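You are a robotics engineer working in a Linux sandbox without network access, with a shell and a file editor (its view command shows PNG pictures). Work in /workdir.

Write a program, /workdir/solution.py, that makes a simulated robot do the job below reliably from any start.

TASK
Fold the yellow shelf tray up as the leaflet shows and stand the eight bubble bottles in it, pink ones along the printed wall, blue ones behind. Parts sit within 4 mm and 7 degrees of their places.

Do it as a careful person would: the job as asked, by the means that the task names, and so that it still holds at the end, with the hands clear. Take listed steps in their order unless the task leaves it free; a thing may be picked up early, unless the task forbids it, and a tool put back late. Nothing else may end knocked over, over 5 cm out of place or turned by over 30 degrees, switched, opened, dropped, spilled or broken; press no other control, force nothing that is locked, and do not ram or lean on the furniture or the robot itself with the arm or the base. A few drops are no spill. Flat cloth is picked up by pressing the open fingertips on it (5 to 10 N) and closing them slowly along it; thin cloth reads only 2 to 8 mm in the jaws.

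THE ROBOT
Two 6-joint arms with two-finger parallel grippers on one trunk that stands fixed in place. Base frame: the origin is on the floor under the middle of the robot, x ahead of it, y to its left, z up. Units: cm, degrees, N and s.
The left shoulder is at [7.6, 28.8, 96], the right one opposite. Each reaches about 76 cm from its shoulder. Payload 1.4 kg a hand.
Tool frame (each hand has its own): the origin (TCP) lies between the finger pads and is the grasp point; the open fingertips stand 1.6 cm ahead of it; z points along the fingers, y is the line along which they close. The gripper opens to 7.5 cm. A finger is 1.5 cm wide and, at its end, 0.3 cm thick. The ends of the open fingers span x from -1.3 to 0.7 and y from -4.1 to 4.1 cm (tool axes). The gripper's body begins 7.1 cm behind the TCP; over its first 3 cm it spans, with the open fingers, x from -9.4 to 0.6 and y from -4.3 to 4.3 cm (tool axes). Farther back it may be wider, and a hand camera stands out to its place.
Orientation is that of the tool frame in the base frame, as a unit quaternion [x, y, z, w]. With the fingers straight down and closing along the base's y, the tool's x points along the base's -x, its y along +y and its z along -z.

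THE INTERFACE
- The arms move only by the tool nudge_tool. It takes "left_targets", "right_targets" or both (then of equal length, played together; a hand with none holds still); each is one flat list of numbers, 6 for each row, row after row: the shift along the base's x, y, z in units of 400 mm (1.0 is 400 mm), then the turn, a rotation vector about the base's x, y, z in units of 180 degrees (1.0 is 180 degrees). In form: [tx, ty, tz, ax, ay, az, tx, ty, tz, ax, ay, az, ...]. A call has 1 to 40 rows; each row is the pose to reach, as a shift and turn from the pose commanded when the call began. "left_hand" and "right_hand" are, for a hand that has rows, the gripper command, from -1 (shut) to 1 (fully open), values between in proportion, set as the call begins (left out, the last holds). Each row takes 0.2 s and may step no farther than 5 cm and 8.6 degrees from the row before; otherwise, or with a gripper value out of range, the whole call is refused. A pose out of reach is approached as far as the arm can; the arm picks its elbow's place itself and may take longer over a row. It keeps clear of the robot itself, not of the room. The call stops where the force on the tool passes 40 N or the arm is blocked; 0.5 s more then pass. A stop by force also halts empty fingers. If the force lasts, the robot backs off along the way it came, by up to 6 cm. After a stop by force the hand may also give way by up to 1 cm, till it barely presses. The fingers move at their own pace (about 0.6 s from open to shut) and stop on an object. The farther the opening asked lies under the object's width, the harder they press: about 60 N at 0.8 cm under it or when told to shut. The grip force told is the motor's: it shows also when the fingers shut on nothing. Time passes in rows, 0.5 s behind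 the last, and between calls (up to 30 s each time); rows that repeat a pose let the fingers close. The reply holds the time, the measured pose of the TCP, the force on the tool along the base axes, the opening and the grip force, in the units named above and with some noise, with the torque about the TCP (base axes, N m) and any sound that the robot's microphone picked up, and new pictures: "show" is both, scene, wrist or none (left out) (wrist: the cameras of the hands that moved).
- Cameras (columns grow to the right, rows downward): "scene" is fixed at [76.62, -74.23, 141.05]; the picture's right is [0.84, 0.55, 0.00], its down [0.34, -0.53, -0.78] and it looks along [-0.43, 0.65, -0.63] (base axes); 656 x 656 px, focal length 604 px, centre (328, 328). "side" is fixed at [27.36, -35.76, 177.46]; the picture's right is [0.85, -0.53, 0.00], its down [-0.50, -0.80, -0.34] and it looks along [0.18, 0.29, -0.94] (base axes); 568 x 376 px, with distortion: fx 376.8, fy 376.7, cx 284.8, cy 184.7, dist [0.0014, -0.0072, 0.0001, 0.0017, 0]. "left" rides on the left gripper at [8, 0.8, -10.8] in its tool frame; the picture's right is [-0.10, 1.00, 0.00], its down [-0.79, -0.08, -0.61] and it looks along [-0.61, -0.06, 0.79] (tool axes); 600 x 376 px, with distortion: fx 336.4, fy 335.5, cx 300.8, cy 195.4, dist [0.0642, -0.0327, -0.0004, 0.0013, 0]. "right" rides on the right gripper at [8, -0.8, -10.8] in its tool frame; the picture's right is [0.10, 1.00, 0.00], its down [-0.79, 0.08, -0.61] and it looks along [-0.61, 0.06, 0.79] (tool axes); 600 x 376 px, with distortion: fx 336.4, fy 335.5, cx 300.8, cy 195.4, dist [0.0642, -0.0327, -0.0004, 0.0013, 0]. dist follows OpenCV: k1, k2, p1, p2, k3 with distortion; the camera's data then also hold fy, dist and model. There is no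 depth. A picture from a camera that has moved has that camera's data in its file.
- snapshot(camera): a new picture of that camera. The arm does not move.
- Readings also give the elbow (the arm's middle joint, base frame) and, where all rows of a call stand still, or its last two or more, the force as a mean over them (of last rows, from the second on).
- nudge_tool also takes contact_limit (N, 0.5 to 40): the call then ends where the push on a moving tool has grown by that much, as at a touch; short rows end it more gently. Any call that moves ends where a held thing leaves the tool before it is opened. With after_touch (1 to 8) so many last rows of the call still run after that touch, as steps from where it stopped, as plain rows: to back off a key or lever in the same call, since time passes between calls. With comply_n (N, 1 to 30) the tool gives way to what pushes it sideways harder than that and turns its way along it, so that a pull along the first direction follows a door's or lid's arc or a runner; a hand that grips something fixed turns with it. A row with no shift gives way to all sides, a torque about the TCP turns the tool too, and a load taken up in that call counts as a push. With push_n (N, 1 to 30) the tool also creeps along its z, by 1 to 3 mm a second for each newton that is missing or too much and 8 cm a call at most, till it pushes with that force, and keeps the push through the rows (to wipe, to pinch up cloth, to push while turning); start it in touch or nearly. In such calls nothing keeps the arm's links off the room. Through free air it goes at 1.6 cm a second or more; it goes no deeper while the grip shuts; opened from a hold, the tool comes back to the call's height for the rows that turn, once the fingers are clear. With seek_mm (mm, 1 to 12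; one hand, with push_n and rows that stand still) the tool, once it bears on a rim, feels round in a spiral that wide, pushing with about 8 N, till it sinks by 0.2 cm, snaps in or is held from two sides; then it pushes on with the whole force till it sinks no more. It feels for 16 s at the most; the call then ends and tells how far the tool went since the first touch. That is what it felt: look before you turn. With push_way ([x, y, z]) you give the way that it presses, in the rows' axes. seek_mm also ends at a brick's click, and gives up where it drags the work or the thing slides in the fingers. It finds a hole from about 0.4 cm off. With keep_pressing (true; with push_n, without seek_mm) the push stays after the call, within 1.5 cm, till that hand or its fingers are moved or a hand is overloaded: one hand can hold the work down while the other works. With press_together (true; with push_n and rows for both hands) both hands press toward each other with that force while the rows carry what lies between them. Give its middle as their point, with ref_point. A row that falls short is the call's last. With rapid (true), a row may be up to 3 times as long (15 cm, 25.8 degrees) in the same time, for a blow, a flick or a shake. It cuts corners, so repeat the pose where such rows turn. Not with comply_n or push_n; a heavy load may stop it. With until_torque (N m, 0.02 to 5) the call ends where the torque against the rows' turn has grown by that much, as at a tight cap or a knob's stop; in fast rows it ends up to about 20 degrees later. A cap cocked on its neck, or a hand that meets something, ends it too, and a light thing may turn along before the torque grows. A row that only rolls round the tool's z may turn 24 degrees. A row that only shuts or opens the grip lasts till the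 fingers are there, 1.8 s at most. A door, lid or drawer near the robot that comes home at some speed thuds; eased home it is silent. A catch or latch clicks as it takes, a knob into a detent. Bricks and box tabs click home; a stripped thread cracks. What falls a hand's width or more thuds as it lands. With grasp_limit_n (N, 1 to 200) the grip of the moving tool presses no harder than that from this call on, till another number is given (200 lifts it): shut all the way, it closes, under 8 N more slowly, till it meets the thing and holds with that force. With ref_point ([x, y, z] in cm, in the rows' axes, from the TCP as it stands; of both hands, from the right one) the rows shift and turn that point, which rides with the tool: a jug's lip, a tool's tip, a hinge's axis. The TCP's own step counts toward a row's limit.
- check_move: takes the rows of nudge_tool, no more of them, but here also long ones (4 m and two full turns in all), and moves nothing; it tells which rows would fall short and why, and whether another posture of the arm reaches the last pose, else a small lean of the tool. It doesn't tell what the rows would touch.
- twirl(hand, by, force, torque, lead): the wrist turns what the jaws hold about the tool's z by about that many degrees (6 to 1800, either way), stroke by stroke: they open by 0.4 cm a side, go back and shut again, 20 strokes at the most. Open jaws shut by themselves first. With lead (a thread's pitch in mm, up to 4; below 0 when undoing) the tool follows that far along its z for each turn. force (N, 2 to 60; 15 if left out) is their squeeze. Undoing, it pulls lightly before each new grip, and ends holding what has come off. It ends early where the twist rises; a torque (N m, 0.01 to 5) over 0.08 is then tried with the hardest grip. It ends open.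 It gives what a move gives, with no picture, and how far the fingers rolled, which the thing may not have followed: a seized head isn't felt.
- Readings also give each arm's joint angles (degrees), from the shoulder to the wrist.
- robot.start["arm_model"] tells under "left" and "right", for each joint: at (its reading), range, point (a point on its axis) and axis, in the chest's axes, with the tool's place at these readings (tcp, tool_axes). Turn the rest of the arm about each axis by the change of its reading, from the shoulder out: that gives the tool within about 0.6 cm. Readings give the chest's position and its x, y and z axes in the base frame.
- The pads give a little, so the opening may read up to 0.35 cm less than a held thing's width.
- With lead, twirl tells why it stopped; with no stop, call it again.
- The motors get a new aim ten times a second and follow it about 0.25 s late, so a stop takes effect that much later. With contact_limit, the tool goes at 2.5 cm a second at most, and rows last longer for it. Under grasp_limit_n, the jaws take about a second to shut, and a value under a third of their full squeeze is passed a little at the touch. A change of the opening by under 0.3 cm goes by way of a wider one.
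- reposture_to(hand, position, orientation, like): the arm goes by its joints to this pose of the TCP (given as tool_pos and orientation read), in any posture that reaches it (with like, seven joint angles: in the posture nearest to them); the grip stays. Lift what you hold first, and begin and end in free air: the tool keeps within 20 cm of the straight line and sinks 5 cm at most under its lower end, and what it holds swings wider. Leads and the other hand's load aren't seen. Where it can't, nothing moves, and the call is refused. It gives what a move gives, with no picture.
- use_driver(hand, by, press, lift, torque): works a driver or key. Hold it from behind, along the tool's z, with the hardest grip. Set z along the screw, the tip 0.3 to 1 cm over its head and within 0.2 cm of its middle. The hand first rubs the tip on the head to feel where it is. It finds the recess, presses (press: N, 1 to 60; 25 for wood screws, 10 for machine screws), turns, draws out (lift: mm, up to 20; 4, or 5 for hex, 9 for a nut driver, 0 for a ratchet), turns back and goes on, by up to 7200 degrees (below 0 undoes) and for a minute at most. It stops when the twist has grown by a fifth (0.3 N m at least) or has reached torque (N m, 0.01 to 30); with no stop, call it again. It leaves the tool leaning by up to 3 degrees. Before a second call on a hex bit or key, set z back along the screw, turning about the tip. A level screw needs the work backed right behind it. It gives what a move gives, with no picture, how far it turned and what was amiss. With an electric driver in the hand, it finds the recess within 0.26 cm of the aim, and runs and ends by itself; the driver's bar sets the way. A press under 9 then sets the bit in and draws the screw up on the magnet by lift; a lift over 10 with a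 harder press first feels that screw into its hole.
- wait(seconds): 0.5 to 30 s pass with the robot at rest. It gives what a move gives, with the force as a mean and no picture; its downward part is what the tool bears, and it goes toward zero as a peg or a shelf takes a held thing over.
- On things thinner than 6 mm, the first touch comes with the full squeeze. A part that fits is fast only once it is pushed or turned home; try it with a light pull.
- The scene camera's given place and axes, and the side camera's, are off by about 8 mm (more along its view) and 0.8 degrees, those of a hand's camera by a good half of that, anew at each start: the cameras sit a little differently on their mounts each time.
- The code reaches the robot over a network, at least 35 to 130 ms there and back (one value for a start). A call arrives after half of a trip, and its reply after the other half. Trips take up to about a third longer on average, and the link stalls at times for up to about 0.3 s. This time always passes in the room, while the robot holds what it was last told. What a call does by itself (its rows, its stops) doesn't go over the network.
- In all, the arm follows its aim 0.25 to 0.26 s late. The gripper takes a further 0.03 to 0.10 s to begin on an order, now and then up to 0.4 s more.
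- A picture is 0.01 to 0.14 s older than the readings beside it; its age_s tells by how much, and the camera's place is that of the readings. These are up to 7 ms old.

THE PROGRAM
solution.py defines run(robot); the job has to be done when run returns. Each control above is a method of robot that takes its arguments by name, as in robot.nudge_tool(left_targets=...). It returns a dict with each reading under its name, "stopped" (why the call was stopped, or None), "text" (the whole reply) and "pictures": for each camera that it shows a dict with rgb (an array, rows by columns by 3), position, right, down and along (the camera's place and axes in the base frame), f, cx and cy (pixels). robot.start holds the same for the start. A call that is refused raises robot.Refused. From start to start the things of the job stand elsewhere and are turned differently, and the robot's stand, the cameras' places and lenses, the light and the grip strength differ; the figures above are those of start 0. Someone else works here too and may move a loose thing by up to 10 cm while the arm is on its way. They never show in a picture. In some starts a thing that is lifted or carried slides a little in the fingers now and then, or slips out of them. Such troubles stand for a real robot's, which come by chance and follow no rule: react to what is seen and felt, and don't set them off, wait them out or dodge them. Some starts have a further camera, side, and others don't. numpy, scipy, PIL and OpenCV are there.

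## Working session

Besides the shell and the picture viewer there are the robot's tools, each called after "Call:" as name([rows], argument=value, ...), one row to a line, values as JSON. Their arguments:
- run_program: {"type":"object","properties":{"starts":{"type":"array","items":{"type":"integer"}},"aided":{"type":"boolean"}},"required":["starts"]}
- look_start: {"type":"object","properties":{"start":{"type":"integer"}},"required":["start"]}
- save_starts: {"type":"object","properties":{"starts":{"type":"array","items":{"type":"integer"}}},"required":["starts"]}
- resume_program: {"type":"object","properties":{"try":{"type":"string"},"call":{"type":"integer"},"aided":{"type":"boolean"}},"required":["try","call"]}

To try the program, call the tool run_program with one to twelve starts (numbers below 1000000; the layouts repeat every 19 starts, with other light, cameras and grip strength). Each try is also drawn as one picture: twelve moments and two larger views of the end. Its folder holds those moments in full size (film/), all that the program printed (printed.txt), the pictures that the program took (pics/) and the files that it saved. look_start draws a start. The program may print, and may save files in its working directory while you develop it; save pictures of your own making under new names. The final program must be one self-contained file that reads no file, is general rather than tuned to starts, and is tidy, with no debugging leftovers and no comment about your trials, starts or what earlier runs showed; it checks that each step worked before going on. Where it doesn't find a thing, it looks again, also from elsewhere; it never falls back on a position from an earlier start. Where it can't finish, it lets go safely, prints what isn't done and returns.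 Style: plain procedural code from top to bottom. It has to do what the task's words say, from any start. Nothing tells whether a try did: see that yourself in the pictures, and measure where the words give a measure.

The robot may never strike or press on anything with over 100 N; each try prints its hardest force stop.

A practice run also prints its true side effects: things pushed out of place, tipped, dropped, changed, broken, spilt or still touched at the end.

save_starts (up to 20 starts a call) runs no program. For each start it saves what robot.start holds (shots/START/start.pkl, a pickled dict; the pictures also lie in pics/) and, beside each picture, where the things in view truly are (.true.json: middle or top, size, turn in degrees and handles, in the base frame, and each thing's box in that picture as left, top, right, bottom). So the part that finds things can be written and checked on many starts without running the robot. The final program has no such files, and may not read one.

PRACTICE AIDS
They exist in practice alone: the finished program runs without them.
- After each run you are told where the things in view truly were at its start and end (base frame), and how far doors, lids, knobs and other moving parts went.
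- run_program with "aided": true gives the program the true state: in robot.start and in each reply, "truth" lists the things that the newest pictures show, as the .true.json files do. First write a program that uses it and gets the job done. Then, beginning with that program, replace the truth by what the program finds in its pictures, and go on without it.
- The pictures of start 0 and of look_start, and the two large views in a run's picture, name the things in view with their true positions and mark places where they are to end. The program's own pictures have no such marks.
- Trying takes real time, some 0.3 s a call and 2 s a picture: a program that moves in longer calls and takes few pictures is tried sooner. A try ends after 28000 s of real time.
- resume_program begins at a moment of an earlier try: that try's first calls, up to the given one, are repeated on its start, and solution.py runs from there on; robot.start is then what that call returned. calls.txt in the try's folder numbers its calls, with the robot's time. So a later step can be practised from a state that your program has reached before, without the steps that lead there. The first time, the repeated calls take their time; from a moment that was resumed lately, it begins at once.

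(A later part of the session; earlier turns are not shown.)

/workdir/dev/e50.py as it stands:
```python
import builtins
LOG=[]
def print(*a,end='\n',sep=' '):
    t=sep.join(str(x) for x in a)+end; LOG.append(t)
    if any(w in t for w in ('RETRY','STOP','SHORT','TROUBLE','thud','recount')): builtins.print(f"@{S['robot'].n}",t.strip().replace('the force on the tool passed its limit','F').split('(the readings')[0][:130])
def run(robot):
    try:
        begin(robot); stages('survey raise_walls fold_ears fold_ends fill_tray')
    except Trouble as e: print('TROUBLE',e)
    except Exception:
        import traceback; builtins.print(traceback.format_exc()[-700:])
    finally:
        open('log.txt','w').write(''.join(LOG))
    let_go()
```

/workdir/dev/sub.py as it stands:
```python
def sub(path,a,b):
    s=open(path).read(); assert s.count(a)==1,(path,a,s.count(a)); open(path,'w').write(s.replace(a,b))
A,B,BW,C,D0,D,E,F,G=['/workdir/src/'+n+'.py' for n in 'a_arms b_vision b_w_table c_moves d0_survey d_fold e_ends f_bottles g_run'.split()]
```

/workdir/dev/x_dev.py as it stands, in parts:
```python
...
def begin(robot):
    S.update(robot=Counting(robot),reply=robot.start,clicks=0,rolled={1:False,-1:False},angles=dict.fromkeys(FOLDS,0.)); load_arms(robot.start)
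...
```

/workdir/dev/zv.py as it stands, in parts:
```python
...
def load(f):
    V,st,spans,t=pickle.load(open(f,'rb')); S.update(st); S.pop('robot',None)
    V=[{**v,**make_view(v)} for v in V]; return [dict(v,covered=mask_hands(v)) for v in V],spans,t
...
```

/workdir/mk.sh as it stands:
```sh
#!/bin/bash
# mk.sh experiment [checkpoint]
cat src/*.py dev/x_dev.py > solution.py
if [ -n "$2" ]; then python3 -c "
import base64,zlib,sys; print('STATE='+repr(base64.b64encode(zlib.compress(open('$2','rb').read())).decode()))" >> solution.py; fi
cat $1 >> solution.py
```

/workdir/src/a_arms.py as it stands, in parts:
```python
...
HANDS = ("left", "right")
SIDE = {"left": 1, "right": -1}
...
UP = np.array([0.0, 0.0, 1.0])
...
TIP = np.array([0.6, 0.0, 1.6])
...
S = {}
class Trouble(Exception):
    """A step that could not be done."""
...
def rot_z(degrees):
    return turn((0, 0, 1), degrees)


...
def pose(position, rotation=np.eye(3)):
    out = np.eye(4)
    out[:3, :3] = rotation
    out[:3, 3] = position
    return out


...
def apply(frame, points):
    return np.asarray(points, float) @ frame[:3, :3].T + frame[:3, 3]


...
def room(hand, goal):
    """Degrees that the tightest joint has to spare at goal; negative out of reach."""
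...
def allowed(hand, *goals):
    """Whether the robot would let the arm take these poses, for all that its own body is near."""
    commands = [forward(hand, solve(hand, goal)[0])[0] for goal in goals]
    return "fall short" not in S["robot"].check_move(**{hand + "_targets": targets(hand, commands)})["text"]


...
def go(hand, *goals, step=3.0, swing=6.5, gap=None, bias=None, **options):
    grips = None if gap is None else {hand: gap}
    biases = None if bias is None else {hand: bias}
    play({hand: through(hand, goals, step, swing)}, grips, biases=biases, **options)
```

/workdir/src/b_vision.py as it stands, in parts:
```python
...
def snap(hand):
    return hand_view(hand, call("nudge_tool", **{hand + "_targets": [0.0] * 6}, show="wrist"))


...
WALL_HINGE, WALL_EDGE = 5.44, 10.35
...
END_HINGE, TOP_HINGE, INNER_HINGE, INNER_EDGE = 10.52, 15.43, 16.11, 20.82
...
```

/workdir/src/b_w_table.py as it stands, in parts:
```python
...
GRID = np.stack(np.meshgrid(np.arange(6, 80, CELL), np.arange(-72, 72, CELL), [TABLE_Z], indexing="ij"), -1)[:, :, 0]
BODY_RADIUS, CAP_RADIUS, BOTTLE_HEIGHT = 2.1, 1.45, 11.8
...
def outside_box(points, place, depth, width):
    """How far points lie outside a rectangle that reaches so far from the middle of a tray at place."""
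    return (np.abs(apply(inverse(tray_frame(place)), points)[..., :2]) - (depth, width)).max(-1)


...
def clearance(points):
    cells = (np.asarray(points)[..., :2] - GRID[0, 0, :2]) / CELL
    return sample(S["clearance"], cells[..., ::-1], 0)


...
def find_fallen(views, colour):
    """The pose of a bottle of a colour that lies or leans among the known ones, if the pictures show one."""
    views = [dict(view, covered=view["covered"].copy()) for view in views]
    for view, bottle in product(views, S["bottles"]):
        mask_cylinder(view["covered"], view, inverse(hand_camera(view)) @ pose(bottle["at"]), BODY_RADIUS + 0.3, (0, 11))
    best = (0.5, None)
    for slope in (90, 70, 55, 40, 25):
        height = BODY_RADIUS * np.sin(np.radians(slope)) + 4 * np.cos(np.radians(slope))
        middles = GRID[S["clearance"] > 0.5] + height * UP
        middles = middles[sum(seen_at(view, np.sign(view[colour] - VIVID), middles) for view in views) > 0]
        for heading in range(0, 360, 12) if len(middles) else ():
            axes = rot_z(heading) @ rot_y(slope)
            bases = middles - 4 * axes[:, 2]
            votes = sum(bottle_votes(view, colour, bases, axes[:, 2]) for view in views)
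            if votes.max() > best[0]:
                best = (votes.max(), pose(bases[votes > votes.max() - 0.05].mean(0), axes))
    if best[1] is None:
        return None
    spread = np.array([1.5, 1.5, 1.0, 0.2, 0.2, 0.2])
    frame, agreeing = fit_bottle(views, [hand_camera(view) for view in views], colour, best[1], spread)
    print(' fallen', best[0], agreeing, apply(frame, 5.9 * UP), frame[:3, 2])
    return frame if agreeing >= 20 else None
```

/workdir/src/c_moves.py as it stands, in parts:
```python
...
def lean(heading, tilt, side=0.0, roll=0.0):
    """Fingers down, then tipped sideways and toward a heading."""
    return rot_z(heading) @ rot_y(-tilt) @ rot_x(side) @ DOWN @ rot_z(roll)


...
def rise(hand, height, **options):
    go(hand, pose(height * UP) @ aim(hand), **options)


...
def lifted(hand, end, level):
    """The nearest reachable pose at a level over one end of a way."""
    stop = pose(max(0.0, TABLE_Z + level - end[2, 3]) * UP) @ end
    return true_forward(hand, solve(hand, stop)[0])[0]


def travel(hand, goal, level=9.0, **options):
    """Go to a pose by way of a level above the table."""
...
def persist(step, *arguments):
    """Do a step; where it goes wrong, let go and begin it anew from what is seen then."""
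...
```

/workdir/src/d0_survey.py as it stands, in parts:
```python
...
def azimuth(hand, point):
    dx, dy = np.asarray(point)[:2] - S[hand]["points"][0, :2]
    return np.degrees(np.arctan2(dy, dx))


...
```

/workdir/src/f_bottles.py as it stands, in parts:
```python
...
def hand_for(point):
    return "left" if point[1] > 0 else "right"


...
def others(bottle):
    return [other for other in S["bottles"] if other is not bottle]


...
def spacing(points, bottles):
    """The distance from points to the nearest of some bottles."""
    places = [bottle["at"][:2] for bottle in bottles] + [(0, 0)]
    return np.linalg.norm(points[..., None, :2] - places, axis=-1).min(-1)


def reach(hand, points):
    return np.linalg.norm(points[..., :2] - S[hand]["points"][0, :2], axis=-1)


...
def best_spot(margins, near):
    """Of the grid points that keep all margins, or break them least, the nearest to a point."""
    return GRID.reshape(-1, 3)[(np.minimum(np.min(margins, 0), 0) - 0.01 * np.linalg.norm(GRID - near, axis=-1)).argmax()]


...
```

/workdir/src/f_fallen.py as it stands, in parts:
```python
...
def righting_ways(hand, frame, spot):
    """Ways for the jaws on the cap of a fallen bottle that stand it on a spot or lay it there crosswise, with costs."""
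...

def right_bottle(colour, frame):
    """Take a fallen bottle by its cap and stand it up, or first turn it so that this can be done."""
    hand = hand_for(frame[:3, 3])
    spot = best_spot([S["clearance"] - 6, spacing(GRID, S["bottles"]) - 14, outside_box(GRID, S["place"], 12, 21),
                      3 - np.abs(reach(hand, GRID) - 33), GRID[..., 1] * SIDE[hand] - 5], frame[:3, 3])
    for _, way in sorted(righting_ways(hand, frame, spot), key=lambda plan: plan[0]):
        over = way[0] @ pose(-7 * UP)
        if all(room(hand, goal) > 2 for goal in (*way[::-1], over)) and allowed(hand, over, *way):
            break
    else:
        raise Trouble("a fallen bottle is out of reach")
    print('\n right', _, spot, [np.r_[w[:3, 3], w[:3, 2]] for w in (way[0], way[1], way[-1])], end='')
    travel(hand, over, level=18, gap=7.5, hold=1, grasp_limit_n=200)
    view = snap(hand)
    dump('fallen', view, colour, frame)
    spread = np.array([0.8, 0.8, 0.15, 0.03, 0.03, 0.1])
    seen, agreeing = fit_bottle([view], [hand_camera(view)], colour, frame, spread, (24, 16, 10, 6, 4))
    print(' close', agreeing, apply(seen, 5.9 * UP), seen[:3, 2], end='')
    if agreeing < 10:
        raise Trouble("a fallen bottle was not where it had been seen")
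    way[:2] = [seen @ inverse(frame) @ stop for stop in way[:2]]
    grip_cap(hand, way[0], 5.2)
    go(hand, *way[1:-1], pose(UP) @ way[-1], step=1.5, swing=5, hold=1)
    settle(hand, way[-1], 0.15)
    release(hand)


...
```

```bash
cd /workdir; python3 - <<'X'
exec(open('dev/sub.py').read())
FF='src/f_fallen.py'
s=open(FF).read()
i,j=s.index('def right_bottle'),s.index('    print(\'\\n right\'')
s=s[:i]+'''def view_fallen(views, colour, frame):
    """Look at a fallen bottle from two sides; gives its pose anew."""
    middle = apply(frame, BOTTLE_HEIGHT / 2 * UP)
    hand = hand_for(middle)
    for side in (20, -20):
        axes = lean(azimuth(hand, middle), 10, side)
        goal = lifted(hand, pose(middle - 15 * axes[:, 2], axes), 17)
        if allowed(hand, goal):
            travel(hand, goal, level=17, gap=7.5, hold=1)
            views = views + [snap(hand)]
    frame = find_fallen(views, colour)
    if frame is None:
        raise Trouble("a fallen bottle was not where it had been seen")
    return frame


def right_bottle(colour, frame):
    """Take a fallen bottle by its cap and stand it up, or first turn it so that this can be done."""
    hand = hand_for(frame[:3, 3])
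    margins = [S["clearance"] - 6, outside_box(GRID, S["place"], 12, 21), 3 - np.abs(reach(hand, GRID) - 33),
               20 - np.abs(GRID[..., 1] - 25 * SIDE[hand])]
    spots = [best_spot([*margins, spacing(GRID, S["bottles"]) - gap], frame[:3, 3]) for gap in (14, 9)]
    for _, way in sorted((plan for spot in spots for plan in righting_ways(hand, frame, spot)), key=lambda plan: plan[0]):
        over = way[0] @ pose(-7 * UP)
        if all(room(hand, goal) > 2 for goal in (*way[::-1], over)) and allowed(hand, over, *way):
            break
    else:
        raise Trouble("a fallen bottle is out of reach")
'''+s[j:]
s=s.replace("print('\\n right', _, spot, [np.r_[w[:3, 3], w[:3, 2]] for w in (way[0], way[1], way[-1])], end='')","print('\\n right', round(_, 1), way[0][:3, 2], way[1][2, 3] - way[0][2, 3], way[-1][:3, 3], way[-1][:3, 2], end='')")
s=s.replace("right_bottle(colour, frame)\n                break","right_bottle(colour, view_fallen(views, colour, frame))\n                break")
open(FF,'w').write(s)
sub(BW,'''        middles = GRID[S["clearance"] > 0.5] + height * UP
''','''        propped = outside_box(GRID, S["place"], WALL_HINGE, END_HINGE) < 5
        middles = GRID[(S["clearance"] > 0.5) & (propped | (slope == 90))] + height * UP
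''')
sub(BW,'''    spread = np.array([1.5, 1.5, 1.0, 0.2, 0.2, 0.2])
''','''    spread = np.array([1.5, 1.5, 0.6, 0.15, 0.15, 0.2])
''')
X
cat > dev/e57.py <<'E'
def knock(hand,b,heading):
    d=rot_z(heading)[:,0]; axes=lean(0,5)
    P=lambda s,z: pose(b['at']+s*d+z*UP-axes@TIP,axes)
    travel(hand,P(-4.5,16),level=18,gap=0); go(hand,P(-4.5,10.3),step=1.5); go(hand,P(3.5,10.3),step=1.0); rise(hand,8)
def tb(): return [(t['centre'],t['tilt']) for t in S['reply'].get('truth',[]) if 'bottle' in t['name'] and t['tilt']>3]
@guard
def run(robot):
    begin(robot); persist(survey); rng=np.random.default_rng(int(S['place'][0]*100))
    for hand in HANDS*2:
        for _ in range(999):
            b=S['bottles'][rng.integers(len(S['bottles']))]
            h=rng.uniform(0,360); ends=b['at']+np.outer([6,10,15],rot_z(h)[:,0])
            if hand_for(b['at'])==hand and 24<reach(hand,b['at'])<44 and spacing(ends,others(b)).min()>5 and clearance(ends).min()>4 and spacing(b['at']-4.5*rot_z(h)[:,0],others(b))>7: break
        else: continue
        knock(hand,b,h); print('\nknocked',hand,b['colour'],b['at'][:2],round(h),end='')
        persist(recount_bottles); print(len(S['bottles']),tb())
E
./mk.sh dev/e57.py
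```

```text
(no output)
```

Call:
run_program(starts=[33,34], aided=true)

```text
start 33: the program ran to its end; ended at 448 s after 257 calls; force stops 0; side effects: tray bottle blue on the floor; picture: runs/127_start33/film.png
truly, at the start (base frame, cm): yellow shelf tray middle [36.7, 7.4, 74.1], turned -78.0 degrees; small bubble bottle middle [33.3, 34.7, 79.9], turned 3.0 degrees; small bubble bottle middle [26.6, -20.0, 79.9], turned 32.0 degrees; small bubble bottle middle [27.5, 41.5, 79.9], turned 152.0 degrees; small bubble bottle middle [31.0, -33.0, 79.9], turned 67.0 degrees; small bubble bottle middle [34.7, -21.2, 79.9], turned -70.0 degrees; small bubble bottle middle [51.7, 29.9, 79.9], turned 14.0 degrees; small bubble bottle middle [49.3, -18.3, 79.9], turned -18.0 degrees; small bubble bottle middle [53.3, 49.0, 79.9], turned 21.0 degrees; yellow shelf tray right front ear middle [31.8, -6.5, 74.1], turned to 0.0 degrees (shut 90.0, open 0.0); yellow shelf tray right wall top middle [40.1, -8.0, 74.1], turned to -0.0 degrees (shut 90.0, open 0.0); yellow shelf tray right outer wall middle [39.5, -5.3, 74.1], turned to 0.0 degrees (shut 90.0, open 0.0); yellow shelf tray right inner wall middle [40.7, -10.7, 74.1], turned to -0.0 degrees (shut 90.0, open 0.0); yellow shelf tray front wall middle [29.0, 5.7, 74.1], turned to -0.0 degrees (shut 90.0, open 0.0); yellow shelf tray right back ear middle [47.0, -3.2, 74.1], turned to -0.0 degrees (shut 90.0, open 0.0); yellow shelf tray back wall middle [44.4, 9.1, 74.1], turned to -0.0 degrees (shut 90.0, open 0.0)
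truly, at the end (base frame, cm): yellow shelf tray middle [36.7, 7.4, 74.2], turned -78.0 degrees; small bubble bottle middle [-22.5, 25.8, 2.1], turned 98.0 degrees; small bubble bottle middle [26.6, -20.0, 79.9], turned 32.0 degrees; small bubble bottle middle [38.8, 44.2, 79.9], turned -153.0 degrees; small bubble bottle middle [36.9, -35.8, 79.9], turned 128.0 degrees; small bubble bottle middle [34.0, -13.7, 76.1], turned 6.0 degrees; small bubble bottle middle [51.7, 29.9, 79.9], turned 14.0 degrees; small bubble bottle middle [49.3, -18.3, 79.9], turned -18.0 degrees; small bubble bottle middle [53.3, 49.0, 79.9], turned 21.0 degrees; yellow shelf tray left inner wall middle [32.7, 25.5, 74.2], turned to -0.0 degrees (shut 90.0, open 0.0); yellow shelf tray left wall top middle [33.3, 22.8, 74.2], turned to -0.0 degrees (shut 90.0, open 0.0); yellow shelf tray left outer wall middle [33.9, 20.1, 74.2], turned to 0.0 degrees (shut 90.0, open 0.0); yellow shelf tray left front ear middle [26.4, 18.0, 74.2], turned to -0.0 degrees (shut 90.0, open 0.0); yellow shelf tray left back ear middle [41.6, 21.4, 74.2], turned to -0.0 degrees (shut 90.0, open 0.0); yellow shelf tray right inner wall middle [40.7, -10.7, 74.2], turned to -0.0 degrees (shut 90.0, open 0.0); yellow shelf tray right front ear middle [31.8, -6.5, 74.2], turned to 0.0 degrees (shut 90.0, open 0.0)
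truly, parts that move: yellow shelf tray right front ear turns from 90 (shut) to 0 (open) degrees: 0 at the start, 0 to 0 on the way, 0 at the end; yellow shelf tray right wall top turns from 90 (shut) to 0 (open) degrees: -0 at the start, -0 to -0 on the way, 0 at the end; yellow shelf tray right outer wall turns from 90 (shut) to 0 (open) degrees: 0 at the start, 0 to 0 on the way, 0 at the end; yellow shelf tray right inner wall turns from 90 (shut) to 0 (open) degrees: -0 at the start, -0 to -0 on the way, -0 at the end; yellow shelf tray front wall turns from 90 (shut) to 0 (open) degrees: -0 at the start, -0 to -0 on the way, 0 at the end; yellow shelf tray right back ear turns from 90 (shut) to 0 (open) degrees: -0 at the start, -0 to -0 on the way, -0 at the end; yellow shelf tray back wall turns from 90 (shut) to 0 (open) degrees: -0 at the start, -0 to -0 on the way, -0 at the end; yellow shelf tray left inner wall turns from 90 (shut) to 0 (open) degrees: -0 at the start, -0 to -0 on the way, -0 at the end
rms 0.8709099258765424 14 [36.6   7.49 12.33] [-0.06 -0.99  0.48 -2.4  -0.37  0.77  1.26  0.85 -0.85  0.15  0.1 ] [-0.34  0.18  0.53  2.65 -1.11  0.38  1.53  1.02  1.45 -0.15  0.13]

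knocked left blue [33.2  34.82] 250
  SOUND call 42 ['heard: thud, thud']

recount {'blue': 1, 'pink': 0}
7 [([-22.5, 25.8, 2.1], 90)]

knocked right blue [ 30.81 -33.4 ] 261
recount {'blue': 2, 'pink': 0}
 fallen 1.2 66 [ 29.28 -40.65  76.24] [-0.23 -0.97  0.1 ]
 fallen 3.2 128 [ 29.31 -40.52  76.07] [-0.21 -0.98  0.05]

 right -2.3 [ 0.14  0.63 -0.77] 5.0 [ 35.03 -35.1   85.07] [ 0.56 -0.48 -0.68] close 25 [ 28.98 -40.39  76.2 ] [-0.2  -0.98  0.02]
recount {'blue': 1, 'pink': 0}
7 [([-22.5, 25.8, 2.1], 90)]

knocked left blue [27.36 41.55] 257
recount {'blue': 2, 'pink': 0}
 fallen 3.0 112 [26.21 34.14 75.91] [-0.15 -0.99  0.01]
 fallen 5.0 192 [26.21 34.17 76.11] [-0.15 -0.99  0.01]

 right -1.9 [ 0.  0. -1.] 5.0 [35.98 33.64 76.8 ] [-0.    0.01 -1.  ] close 17 [26.43 34.04 76.2 ] [-0.17 -0.99 -0.  ]
recount {'blue': 2, 'pink': 0}
 fallen 2.8000002 110 [35.54 38.52 75.86] [ 0.13 -0.99  0.01]
 fallen 4.8 186 [35.45 38.55 76.16] [ 0.14 -0.99 -0.02]

 right -2.2 [-0.07  0.5  -0.87] 5.0 [38.45 44.41 84.91] [ 0.7  -0.53 -0.48] close 24 [35.66 38.67 76.14] [ 0.11 -0.99 -0.01]
recount {'blue': 1, 'pink': 0}
7 [([-22.5, 25.8, 2.1], 90)]

knocked right pink [ 34.79 -21.13] 91
recount {'blue': 1, 'pink': 0}
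7 [([-22.5, 25.8, 2.1], 90), ([34.0, -13.7, 76.1], 90)]

start 34: the program ran to its end; ended at 924 s after 550 calls; force stops 0; side effects: tray bottle blue on the floor; picture: runs/127_start34/film.png
truly, at the start (base frame, cm): yellow shelf tray middle [50.7, -2.4, 74.1], turned -97.0 degrees; small bubble bottle middle [35.7, 20.1, 79.9], turned -3.0 degrees; small bubble bottle middle [36.6, -32.6, 79.9], turned 19.0 degrees; small bubble bottle middle [40.0, 32.3, 79.9], turned 72.0 degrees; small bubble bottle middle [36.7, -45.6, 79.9], turned -94.0 degrees; small bubble bottle middle [53.4, -32.4, 79.9], turned -51.0 degrees; small bubble bottle middle [53.1, 24.0, 79.9], turned -92.0 degrees; small bubble bottle middle [53.3, -42.9, 79.9], turned 21.0 degrees; small bubble bottle middle [62.8, 25.9, 79.9], turned 76.0 degrees; yellow shelf tray right front ear middle [41.6, -14.0, 74.1], turned to 0.0 degrees (shut 90.0, open 0.0); yellow shelf tray right inner wall middle [48.6, -20.8, 74.1], turned to -0.0 degrees (shut 90.0, open 0.0); yellow shelf tray right wall top middle [48.9, -18.1, 74.1], turned to -0.0 degrees (shut 90.0, open 0.0); yellow shelf tray right outer wall middle [49.2, -15.3, 74.1], turned to 0.0 degrees (shut 90.0, open 0.0); yellow shelf tray front wall middle [42.9, -1.5, 74.1], turned to -0.0 degrees (shut 90.0, open 0.0); yellow shelf tray right back ear middle [57.0, -15.8, 74.1], turned to -0.0 degrees (shut 90.0, open 0.0); yellow shelf tray back wall middle [58.6, -3.3, 74.1], turned to -0.0 degrees (shut 90.0, open 0.0)
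truly, at the end (base frame, cm): yellow shelf tray middle [50.7, -2.4, 74.1], turned -97.0 degrees; small bubble bottle middle [36.0, 11.5, 79.9], turned 136.0 degrees; small bubble bottle middle [40.8, -26.2, 79.9], turned -75.0 degrees; small bubble bottle middle [39.5, 41.8, 79.9], turned 94.0 degrees; small bubble bottle middle [6.0, -63.3, 2.1], turned -60.0 degrees; small bubble bottle middle [53.4, -32.4, 79.9], turned -51.0 degrees; small bubble bottle middle [53.1, 24.0, 79.9], turned -92.0 degrees; small bubble bottle middle [53.4, -42.9, 79.9], turned 20.0 degrees; small bubble bottle middle [62.8, 25.9, 79.9], turned 76.0 degrees; yellow shelf tray right inner wall middle [48.6, -20.8, 74.1], turned to -0.0 degrees (shut 90.0, open 0.0); yellow shelf tray right front ear middle [41.6, -14.0, 74.1], turned to 0.0 degrees (shut 90.0, open 0.0); yellow shelf tray right wall top middle [48.9, -18.1, 74.1], turned to -0.0 degrees (shut 90.0, open 0.0); yellow shelf tray right outer wall middle [49.2, -15.3, 74.1], turned to 0.0 degrees (shut 90.0, open 0.0); yellow shelf tray left front ear middle [44.5, 11.0, 74.1], turned to -0.0 degrees (shut 90.0, open 0.0); yellow shelf tray left inner wall middle [52.9, 16.0, 74.1], turned to -0.0 degrees (shut 90.0, open 0.0); yellow shelf tray left wall top middle [52.5, 13.3, 74.1], turned to -0.0 degrees (shut 90.0, open 0.0)
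truly, parts that move: yellow shelf tray right front ear turns from 90 (shut) to 0 (open) degrees: 0 at the start, 0 to 0 on the way, 0 at the end; yellow shelf tray right inner wall turns from 90 (shut) to 0 (open) degrees: -0 at the start, -0 to -0 on the way, -0 at the end; yellow shelf tray right wall top turns from 90 (shut) to 0 (open) degrees: -0 at the start, -0 to -0 on the way, -0 at the end; yellow shelf tray right outer wall turns from 90 (shut) to 0 (open) degrees: 0 at the start, 0 to 0 on the way, 0 at the end; yellow shelf tray front wall turns from 90 (shut) to 0 (open) degrees: -0 at the start, -0 to -0 on the way, -0 at the end; yellow shelf tray right back ear turns from 90 (shut) to 0 (open) degrees: -0 at the start, -0 to -0 on the way, -0 at the end; yellow shelf tray back wall turns from 90 (shut) to 0 (open) degrees: -0 at the start, -0 to -0 on the way, -0 at the end; yellow shelf tray left front ear turns from 90 (shut) to 0 (open) degrees: -0 at the start, -0 to -0 on the way, -0 at the end
 [ 0.68 -0.73  0.03]
 fallen 5.05 174 [ 41.25 -38.23  75.97] [ 0.67 -0.74  0.03]

 right -0.9 [ 0.23 -0.25 -0.94] 5.0 [ 37.52 -31.14  76.72] [-0.01 -0.31 -0.95] close 18 [ 41.11 -38.08  76.11] [ 0.68 -0.74  0.02]
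recount {'blue': 1, 'pink': 0}
 fallen 3.7966268 155 [ 38.07 -24.11  75.88] [ 0.19 -0.98  0.01]
 fallen 5.6 227 [ 37.94 -24.04  76.23] [ 0.19 -0.98  0.  ]

 right -1.9 [ 0.  0. -1.] 5.0 [ 36.45 -18.36  76.8 ] [-0.  0. -1.] close 16 [ 38.09 -24.08  76.22] [ 0.18 -0.98  0.  ]
  left-tool call 271 stopped in row 8 (right hand): the held thing left the tool; [0.6, -0.1, 1.2] [-1.9, 0.1, 0.2]

RETRY recount_bottles () stopped in row 8 (right hand): the held thing left the tool; the commanded pose is now the measured one

recount {'blue': 1, 'pink': 0}
 fallen 4.137288 157 [ 39.97 -23.77  75.94] [ 0.17 -0.99  0.01]
 fallen 6.137288 236 [ 39.87 -23.7   76.31] [ 0.17 -0.98  0.  ]

 right -2.3 [-0.11  0.63 -0.77] 5.0 [ 36.27 -17.41  85.04] [ 0.28 -0.71 -0.64]
  SOUND call 308 ['heard: thud, thud']
 close 27 [ 40.09 -23.88  76.31] [ 0.16 -0.99  0.  ]
RETRY recount_bottles () the right arm cannot reach [ 34.9 -13.4  88. ]

recount {'blue': 1, 'pink': 0}
7 [([6.0, -63.3, 2.1], 90)]

knocked left blue [40.44 32.  ] 302
recount {'blue': 2, 'pink': 0}
 fallen 4.2 168 [43.61 25.31 75.95] [ 0.43 -0.9   0.02]
 fallen 6.2 229 [43.58 25.28 76.1 ] [ 0.43 -0.9   0.02]

 right -1.9 [ 0.  0. -1.] 5.0 [41.   30.64 76.8 ] [-0.    0.02 -1.  ] close 16 [43.68 25.2  76.03] [ 0.44 -0.9   0.02]
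recount {'blue': 2, 'pink': 0}
 fallen 3.6000001 149 [40.95 35.39 75.74] [ 0.03 -1.   -0.01]
 fallen 5.6000004 218 [40.79 35.4  75.96] [ 0.04 -1.   -0.03]

 right -2.3 [-0.03  0.64 -0.77] 5.0 [39.52 41.92 85.01] [ 0.59 -0.52 -0.62] close 26 [40.95 35.22 75.96] [ 0.01 -1.   -0.01]
recount {'blue': 1, 'pink': 0}
7 [([6.0, -63.3, 2.1], 90)]

knocked right blue [ 36.47 -18.43] 63
recount {'blue': 2, 'pink': 0}
 fallen 3.1 125 [ 37.75 -11.16  76.18] [0.18 0.98 0.  ]
 fallen 4.781907 183 [ 37.77 -11.13  76.37] [0.18 0.98 0.01]

 right -1.8 [ 0.  0. -1.] 5.0 [ 36.56 -17.13  76.8 ] [ 0.   -0.01 -1.  ] close 17 [ 37.9  -11.06  76.42] [0.21 0.98 0.  ]
recount {'blue': 2, 'pink': 0}
 fallen 3.7789776 177 [ 38.27 -21.54  76.12] [-0.39  0.92  0.02]
 fallen 5.7789774 256 [ 38.26 -21.57  76.22] [-0.39  0.92  0.01]

 right -2.4 [ 0.25 -0.59 -0.77] 5.0 [ 40.54 -26.93  85.27] [-0.08  0.76 -0.65] close 43 [ 38.2  -21.18  76.21] [-0.39  0.92  0.01]
recount {'blue': 1, 'pink': 0}
7 [([6.0, -63.3, 2.1], 90)]
```

```bash
cd /workdir; sed -n 296,310p runs/127_start34/calls.txt | tr '\n' ';'; ls runs/127_start34/*.pkl | tr '\n' ' '; python3 - <<'E'
import pickle,glob,cv2,numpy as np,json
V,st,more,t=pickle.load(open(sorted(glob.glob('runs/127_start34/fallen_3[01]*.pkl'))[0],'rb'))
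print([(b['centre'],b['tilt']) for b in t if 'bottle' in b['name']],[b['at'] for b in st['bottles']])
P=sorted(glob.glob('runs/127_start34/pics/*right.png'))
# the picture with the same content as the dump
k=[i for i,p in enumerate(P) if (cv2.imread(p)[...,::-1]==V[0]['rgb']).all()][0]; print(P[k-3:k+1])
ims=[cv2.imread(p) for p in P[k-3:k+1]]
for p in P[k-3:k+1]: print(json.load(open(p[:-3]+'json'))['position'])
cv2.imwrite('pics/a.png',np.vstack([np.hstack(ims[:2]),np.hstack(ims[2:])]))
E
```

```text
296 490.3 s nudge_tool;297 493.1 s nudge_tool;298 493.9 s nudge_tool;299 496.3 s nudge_tool;300 498.4 s check_move;301 500.4 s nudge_tool;302 501.1 s nudge_tool;303 501.2 s check_move;304 503.6 s nudge_tool;305 504.4 s nudge_tool;306 506.6 s check_move;307 511.0 s nudge_tool;308 511.8 s nudge_tool;309 513.4 s nudge_tool;310 514.4 s nudge_tool;runs/127_start34/fallen_114.pkl runs/127_start34/fallen_154.pkl runs/127_start34/fallen_221.pkl runs/127_start34/fallen_263.pkl runs/127_start34/fallen_308.pkl runs/127_start34/fallen_374.pkl runs/127_start34/fallen_413.pkl runs/127_start34/fallen_479.pkl runs/127_start34/fallen_519.pkl runs/127_start34/fallen_72.pkl runs/127_start34/recount_105.pkl runs/127_start34/recount_145.pkl runs/127_start34/recount_187.pkl runs/127_start34/recount_212.pkl runs/127_start34/recount_254.pkl runs/127_start34/recount_299.pkl runs/127_start34/recount_340.pkl runs/127_start34/recount_365.pkl runs/127_start34/recount_404.pkl runs/127_start34/recount_445.pkl runs/127_start34/recount_470.pkl runs/127_start34/recount_510.pkl runs/127_start34/recount_550.pkl runs/127_start34/recount_63.pkl [([36.0, 11.5, 79.9], 0), ([40.3, -23.5, 76.1], 90), ([40.0, 32.3, 79.9], 0), ([6.0, -63.3, 2.2], 90), ([53.4, -32.4, 79.9], 0), ([53.1, 24.0, 79.9], 0), ([53.4, -42.9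, 79.9], 0), ([62.8, 25.9, 79.9], 0)] [array([40.39322853, 31.96862674, 74.        ]), array([36.07512243, 11.28965671, 74.        ]), array([ 36.17482357, -45.95814196,  74.        ]), array([ 52.97332852, -32.90381225,  74.        ]), array([ 53.00304174, -43.53555069,  74.        ]), array([53.36491433, 23.53106062, 74.        ]), array([63.22005408, 25.19180251, 74.        ])]
['runs/127_start34/pics/341_right.png', 'runs/127_start34/pics/346_right.png', 'runs/127_start34/pics/349_right.png', 'runs/127_start34/pics/352_right.png']
[31.97, -11.05, 108.79]
[30.9, -35.93, 98.93]
[27.29, -18.7, 100.02]
[40.61, -34.54, 96.27]
```

View /workdir/pics/a.png

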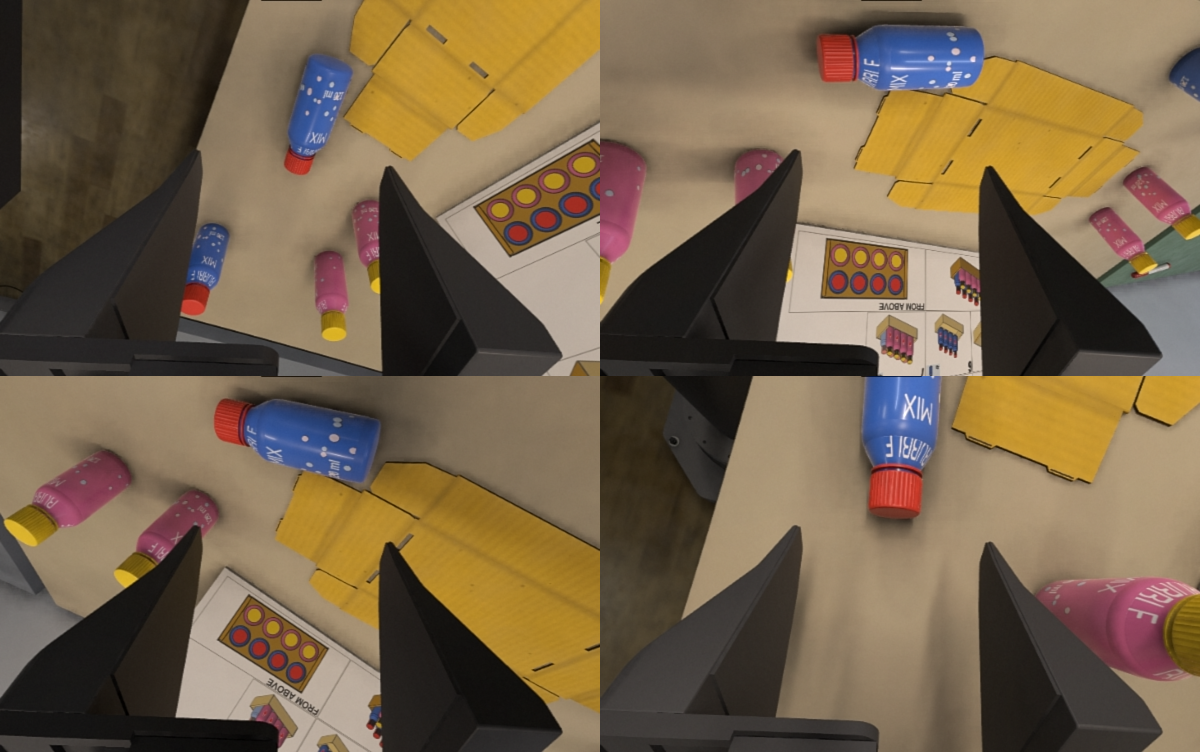

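```bash
cd /workdir && wc -l src/*.py dev/x_dev.py dev/e50.py dev/e57.py && cat src/f_fallen.py src/g_run.py
```

```text
  302 src/a_arms.py
  414 src/b_vision.py
  163 src/b_w_table.py
  117 src/c_moves.py
   85 src/d0_survey.py
  296 src/d_fold.py
  140 src/e_ends.py
  326 src/f_bottles.py
  104 src/f_fallen.py
   64 src/g_run.py
   95 dev/x_dev.py
   14 dev/e50.py
   16 dev/e57.py
 2136 total


# ---------------------------------------------------------------- fallen bottles

WRIST = np.array(list(product((-4, 6), (-4.5, 4.5), (-13, -22))))
HAND_POINTS = np.concatenate([((part[:, None] + part) / 2).reshape(-1, 3)
                              for part in (PALM, STALK, WRIST, FINGER + [0, 2.6, 0], (FINGER + [0, 2.6, 0]) * [1, -1, 1])])


def cap_pose(x, y, z, heading, tilt):
    axes = lean(heading, tilt)
    return pose((x, y, z) - axes @ CAP_POINT, axes)


def headroom(points):
    """How far points stay from the standing bottles and the tray's walls; well below zero under the table."""
    height = points[:, 2] - TABLE_Z
    bottles = np.maximum(spacing(points, S["bottles"]) - BODY_RADIUS, height - BOTTLE_HEIGHT)
    walls = np.maximum(np.abs(outside_box(points, S["place"], WALL_HINGE, END_HINGE)), height - WALL_HEIGHT)
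    return np.minimum(np.minimum(bottles, walls), 3 * height)


def righting_ways(hand, frame, spot):
    """Ways for the jaws on the cap of a fallen bottle that stand it on a spot or lay it there crosswise, with costs."""
    axis, cap = frame[:3, 2], apply(frame, CAP_HEIGHT * UP)
    slope, ahead = np.degrees(np.arccos(axis[2])), azimuth(hand, cap)
    for side, tilt in [*product([1], range(-40, 30, 10)), *product([-1], (-40, -30, -20, 0))]:
        heading = (np.degrees(np.arctan2(side * axis[1], side * axis[0])) - ahead + 180) % 360 - 180 + ahead
        start = [*cap, heading, side * tilt]
        ends = [(CAP_HEIGHT, yaw, tilt + slope) for yaw in range(-90, 91, 30) if tilt + slope < 65]
        ends += [(BODY_RADIUS, yaw, tilt + slope - 90) for yaw in (-90, 90)]
        for (height, yaw, final), lift in product(ends, (5, 8, 14)):
            end = [*(spot + height * UP), azimuth(hand, spot) + yaw, side * final]
            way = [cap_pose(*row) for row in (start, *np.linspace(start, end, 7) + [0, 0, lift, 0, 0], end)]
            body = apply(inverse(way[0]) @ frame, np.outer(range(1, 10, 2), UP))
            hand_room = min(headroom(apply(stop, HAND_POINTS)).min() for stop in way)
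            body_room = min(headroom(apply(stop, body)).min() - BODY_RADIUS for stop in way[1:])
            cost = lift / 20 + abs(final) / 100 + abs(end[3] - heading) / 300 + (height < CAP_HEIGHT)
            yield cost - 2 * min(hand_room, 1.2) - min(body_room, 0.8), way


def view_fallen(views, colour, frame):
    """Look at a fallen bottle from two sides; gives its pose anew."""
    middle = apply(frame, BOTTLE_HEIGHT / 2 * UP)
    hand = hand_for(middle)
    for side in (20, -20):
        axes = lean(azimuth(hand, middle), 10, side)
        goal = lifted(hand, pose(middle - 15 * axes[:, 2], axes), 17)
        if allowed(hand, goal):
            travel(hand, goal, level=17, gap=7.5, hold=1)
            views = views + [snap(hand)]
    frame = find_fallen(views, colour)
    if frame is None:
        raise Trouble("a fallen bottle was not where it had been seen")
    return frame


def right_bottle(colour, frame):
    """Take a fallen bottle by its cap and stand it up, or first turn it so that this can be done."""
    hand = hand_for(frame[:3, 3])
    margins = [S["clearance"] - 6, outside_box(GRID, S["place"], 12, 21), 3 - np.abs(reach(hand, GRID) - 33),
               20 - np.abs(GRID[..., 1] - 25 * SIDE[hand])]
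    spots = [best_spot([*margins, spacing(GRID, S["bottles"]) - gap], frame[:3, 3]) for gap in (14, 9)]
    for _, way in sorted((plan for spot in spots for plan in righting_ways(hand, frame, spot)), key=lambda plan: plan[0]):
        over = way[0] @ pose(-7 * UP)
        if all(room(hand, goal) > 2 for goal in (*way[::-1], over)) and allowed(hand, over, *way):
            break
    else:
        raise Trouble("a fallen bottle is out of reach")
    print('\n right', round(_, 1), way[0][:3, 2], way[1][2, 3] - way[0][2, 3], way[-1][:3, 3], way[-1][:3, 2], end='')
    travel(hand, over, level=18, gap=7.5, hold=1, grasp_limit_n=200)
    view = snap(hand)
    dump('fallen', view, colour, frame)
    spread = np.array([0.8, 0.8, 0.15, 0.03, 0.03, 0.1])
    seen, agreeing = fit_bottle([view], [hand_camera(view)], colour, frame, spread, (24, 16, 10, 6, 4))
    print(' close', agreeing, apply(seen, 5.9 * UP), seen[:3, 2], end='')
    if agreeing < 10:
        raise Trouble("a fallen bottle was not where it had been seen")
    way[:2] = [seen @ inverse(frame) @ stop for stop in way[:2]]
    grip_cap(hand, way[0], 5.2)
    go(hand, *way[1:-1], pose(UP) @ way[-1], step=1.5, swing=5, hold=1)
    settle(hand, way[-1], 0.15)
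    release(hand)


def recount_bottles():
    """Look all over the table for the bottles that are not in their places yet, and stand up those that fell."""
    for _ in range(6):
        let_go()
        views, S["bottles"] = overview("left") + overview("right"), placed_bottles()
        dump('recount', views)
        missing = {colour: 4 - sum(bottle["colour"] == colour for bottle in S["bottles"]) for colour in CAP_COLOUR}
        for colour in CAP_COLOUR:
            found = find_bottles(views, colour, missing[colour], spacing(GRID, placed_bottles()) > 3.5)
            S["bottles"] += found
            missing[colour] -= len(found)
        print('\nrecount', missing)
        for colour in CAP_COLOUR:
            frame = find_fallen(views, colour) if missing[colour] else None
            if frame is not None:
                right_bottle(colour, view_fallen(views, colour, frame))
                break
        else:
            return


# ---------------------------------------------------------------- the job

def begin_walls():
    """Make room, and raise the first long wall."""
    if "first wall" in S:
        inspect(S["wall hand"], span(("wall", S["first wall"]), 0, 110), S["first wall"])
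    if "first wall" not in S or S["angles"]["wall", S["first wall"]] < 15:
        S["wall hand"], S["first wall"] = plan_walls()
    clear_room()
    raise_wall(S["wall hand"], S["first wall"])


def raise_walls():
    persist(begin_walls)
    persist(raise_wall, S["wall hand"], -S["first wall"])


def fold_ears():
    for hand in HANDS:
        for sx in (1, -1):
            persist(fold_ear, hand, sx)


def fold_ends():
    for hand in HANDS:
        persist(close_end, hand)


def fill_next():
    if len(S["bottles"]) < len(SLOTS):
        recount_bottles()
    for colour, slot in empty_slots()[:1]:
        fill_slot(colour, slot)
        align_bottles(hand_for(slot), 0.22)


def fill_tray():
    """Fill the places one by one, then look both halves over and make good what has moved meanwhile."""
    persist(plan_slots)
    for _ in range(3):
        for _ in empty_slots():
            persist(fill_next)
        for hand in HANDS:
            persist(tidy_half, hand, 0.25)
        if not empty_slots() and all(np.linalg.norm(bottle["error"]) < 0.35 for bottle in placed_bottles()):
            return
    raise Trouble("not every bottle stands in its place")


def run(robot):
    S.clear()
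    S.update(robot=robot, reply=robot.start, clicks=0, rolled={1: False, -1: False}, angles=dict.fromkeys(FOLDS, 0.0))
    load_arms(robot.start)
    steps = [("finding the things", lambda: persist(survey)), ("raising the long walls", raise_walls),
             ("folding the ears in", fold_ears), ("closing the end walls", fold_ends), ("standing the bottles in", fill_tray)]
    try:
        while steps:
            steps[0][1]()
            steps.pop(0)
    except Trouble as trouble:
        print(f"Gave up because {trouble}. Not done: {', '.join(name for name, _ in steps)}.")
    let_go()
```

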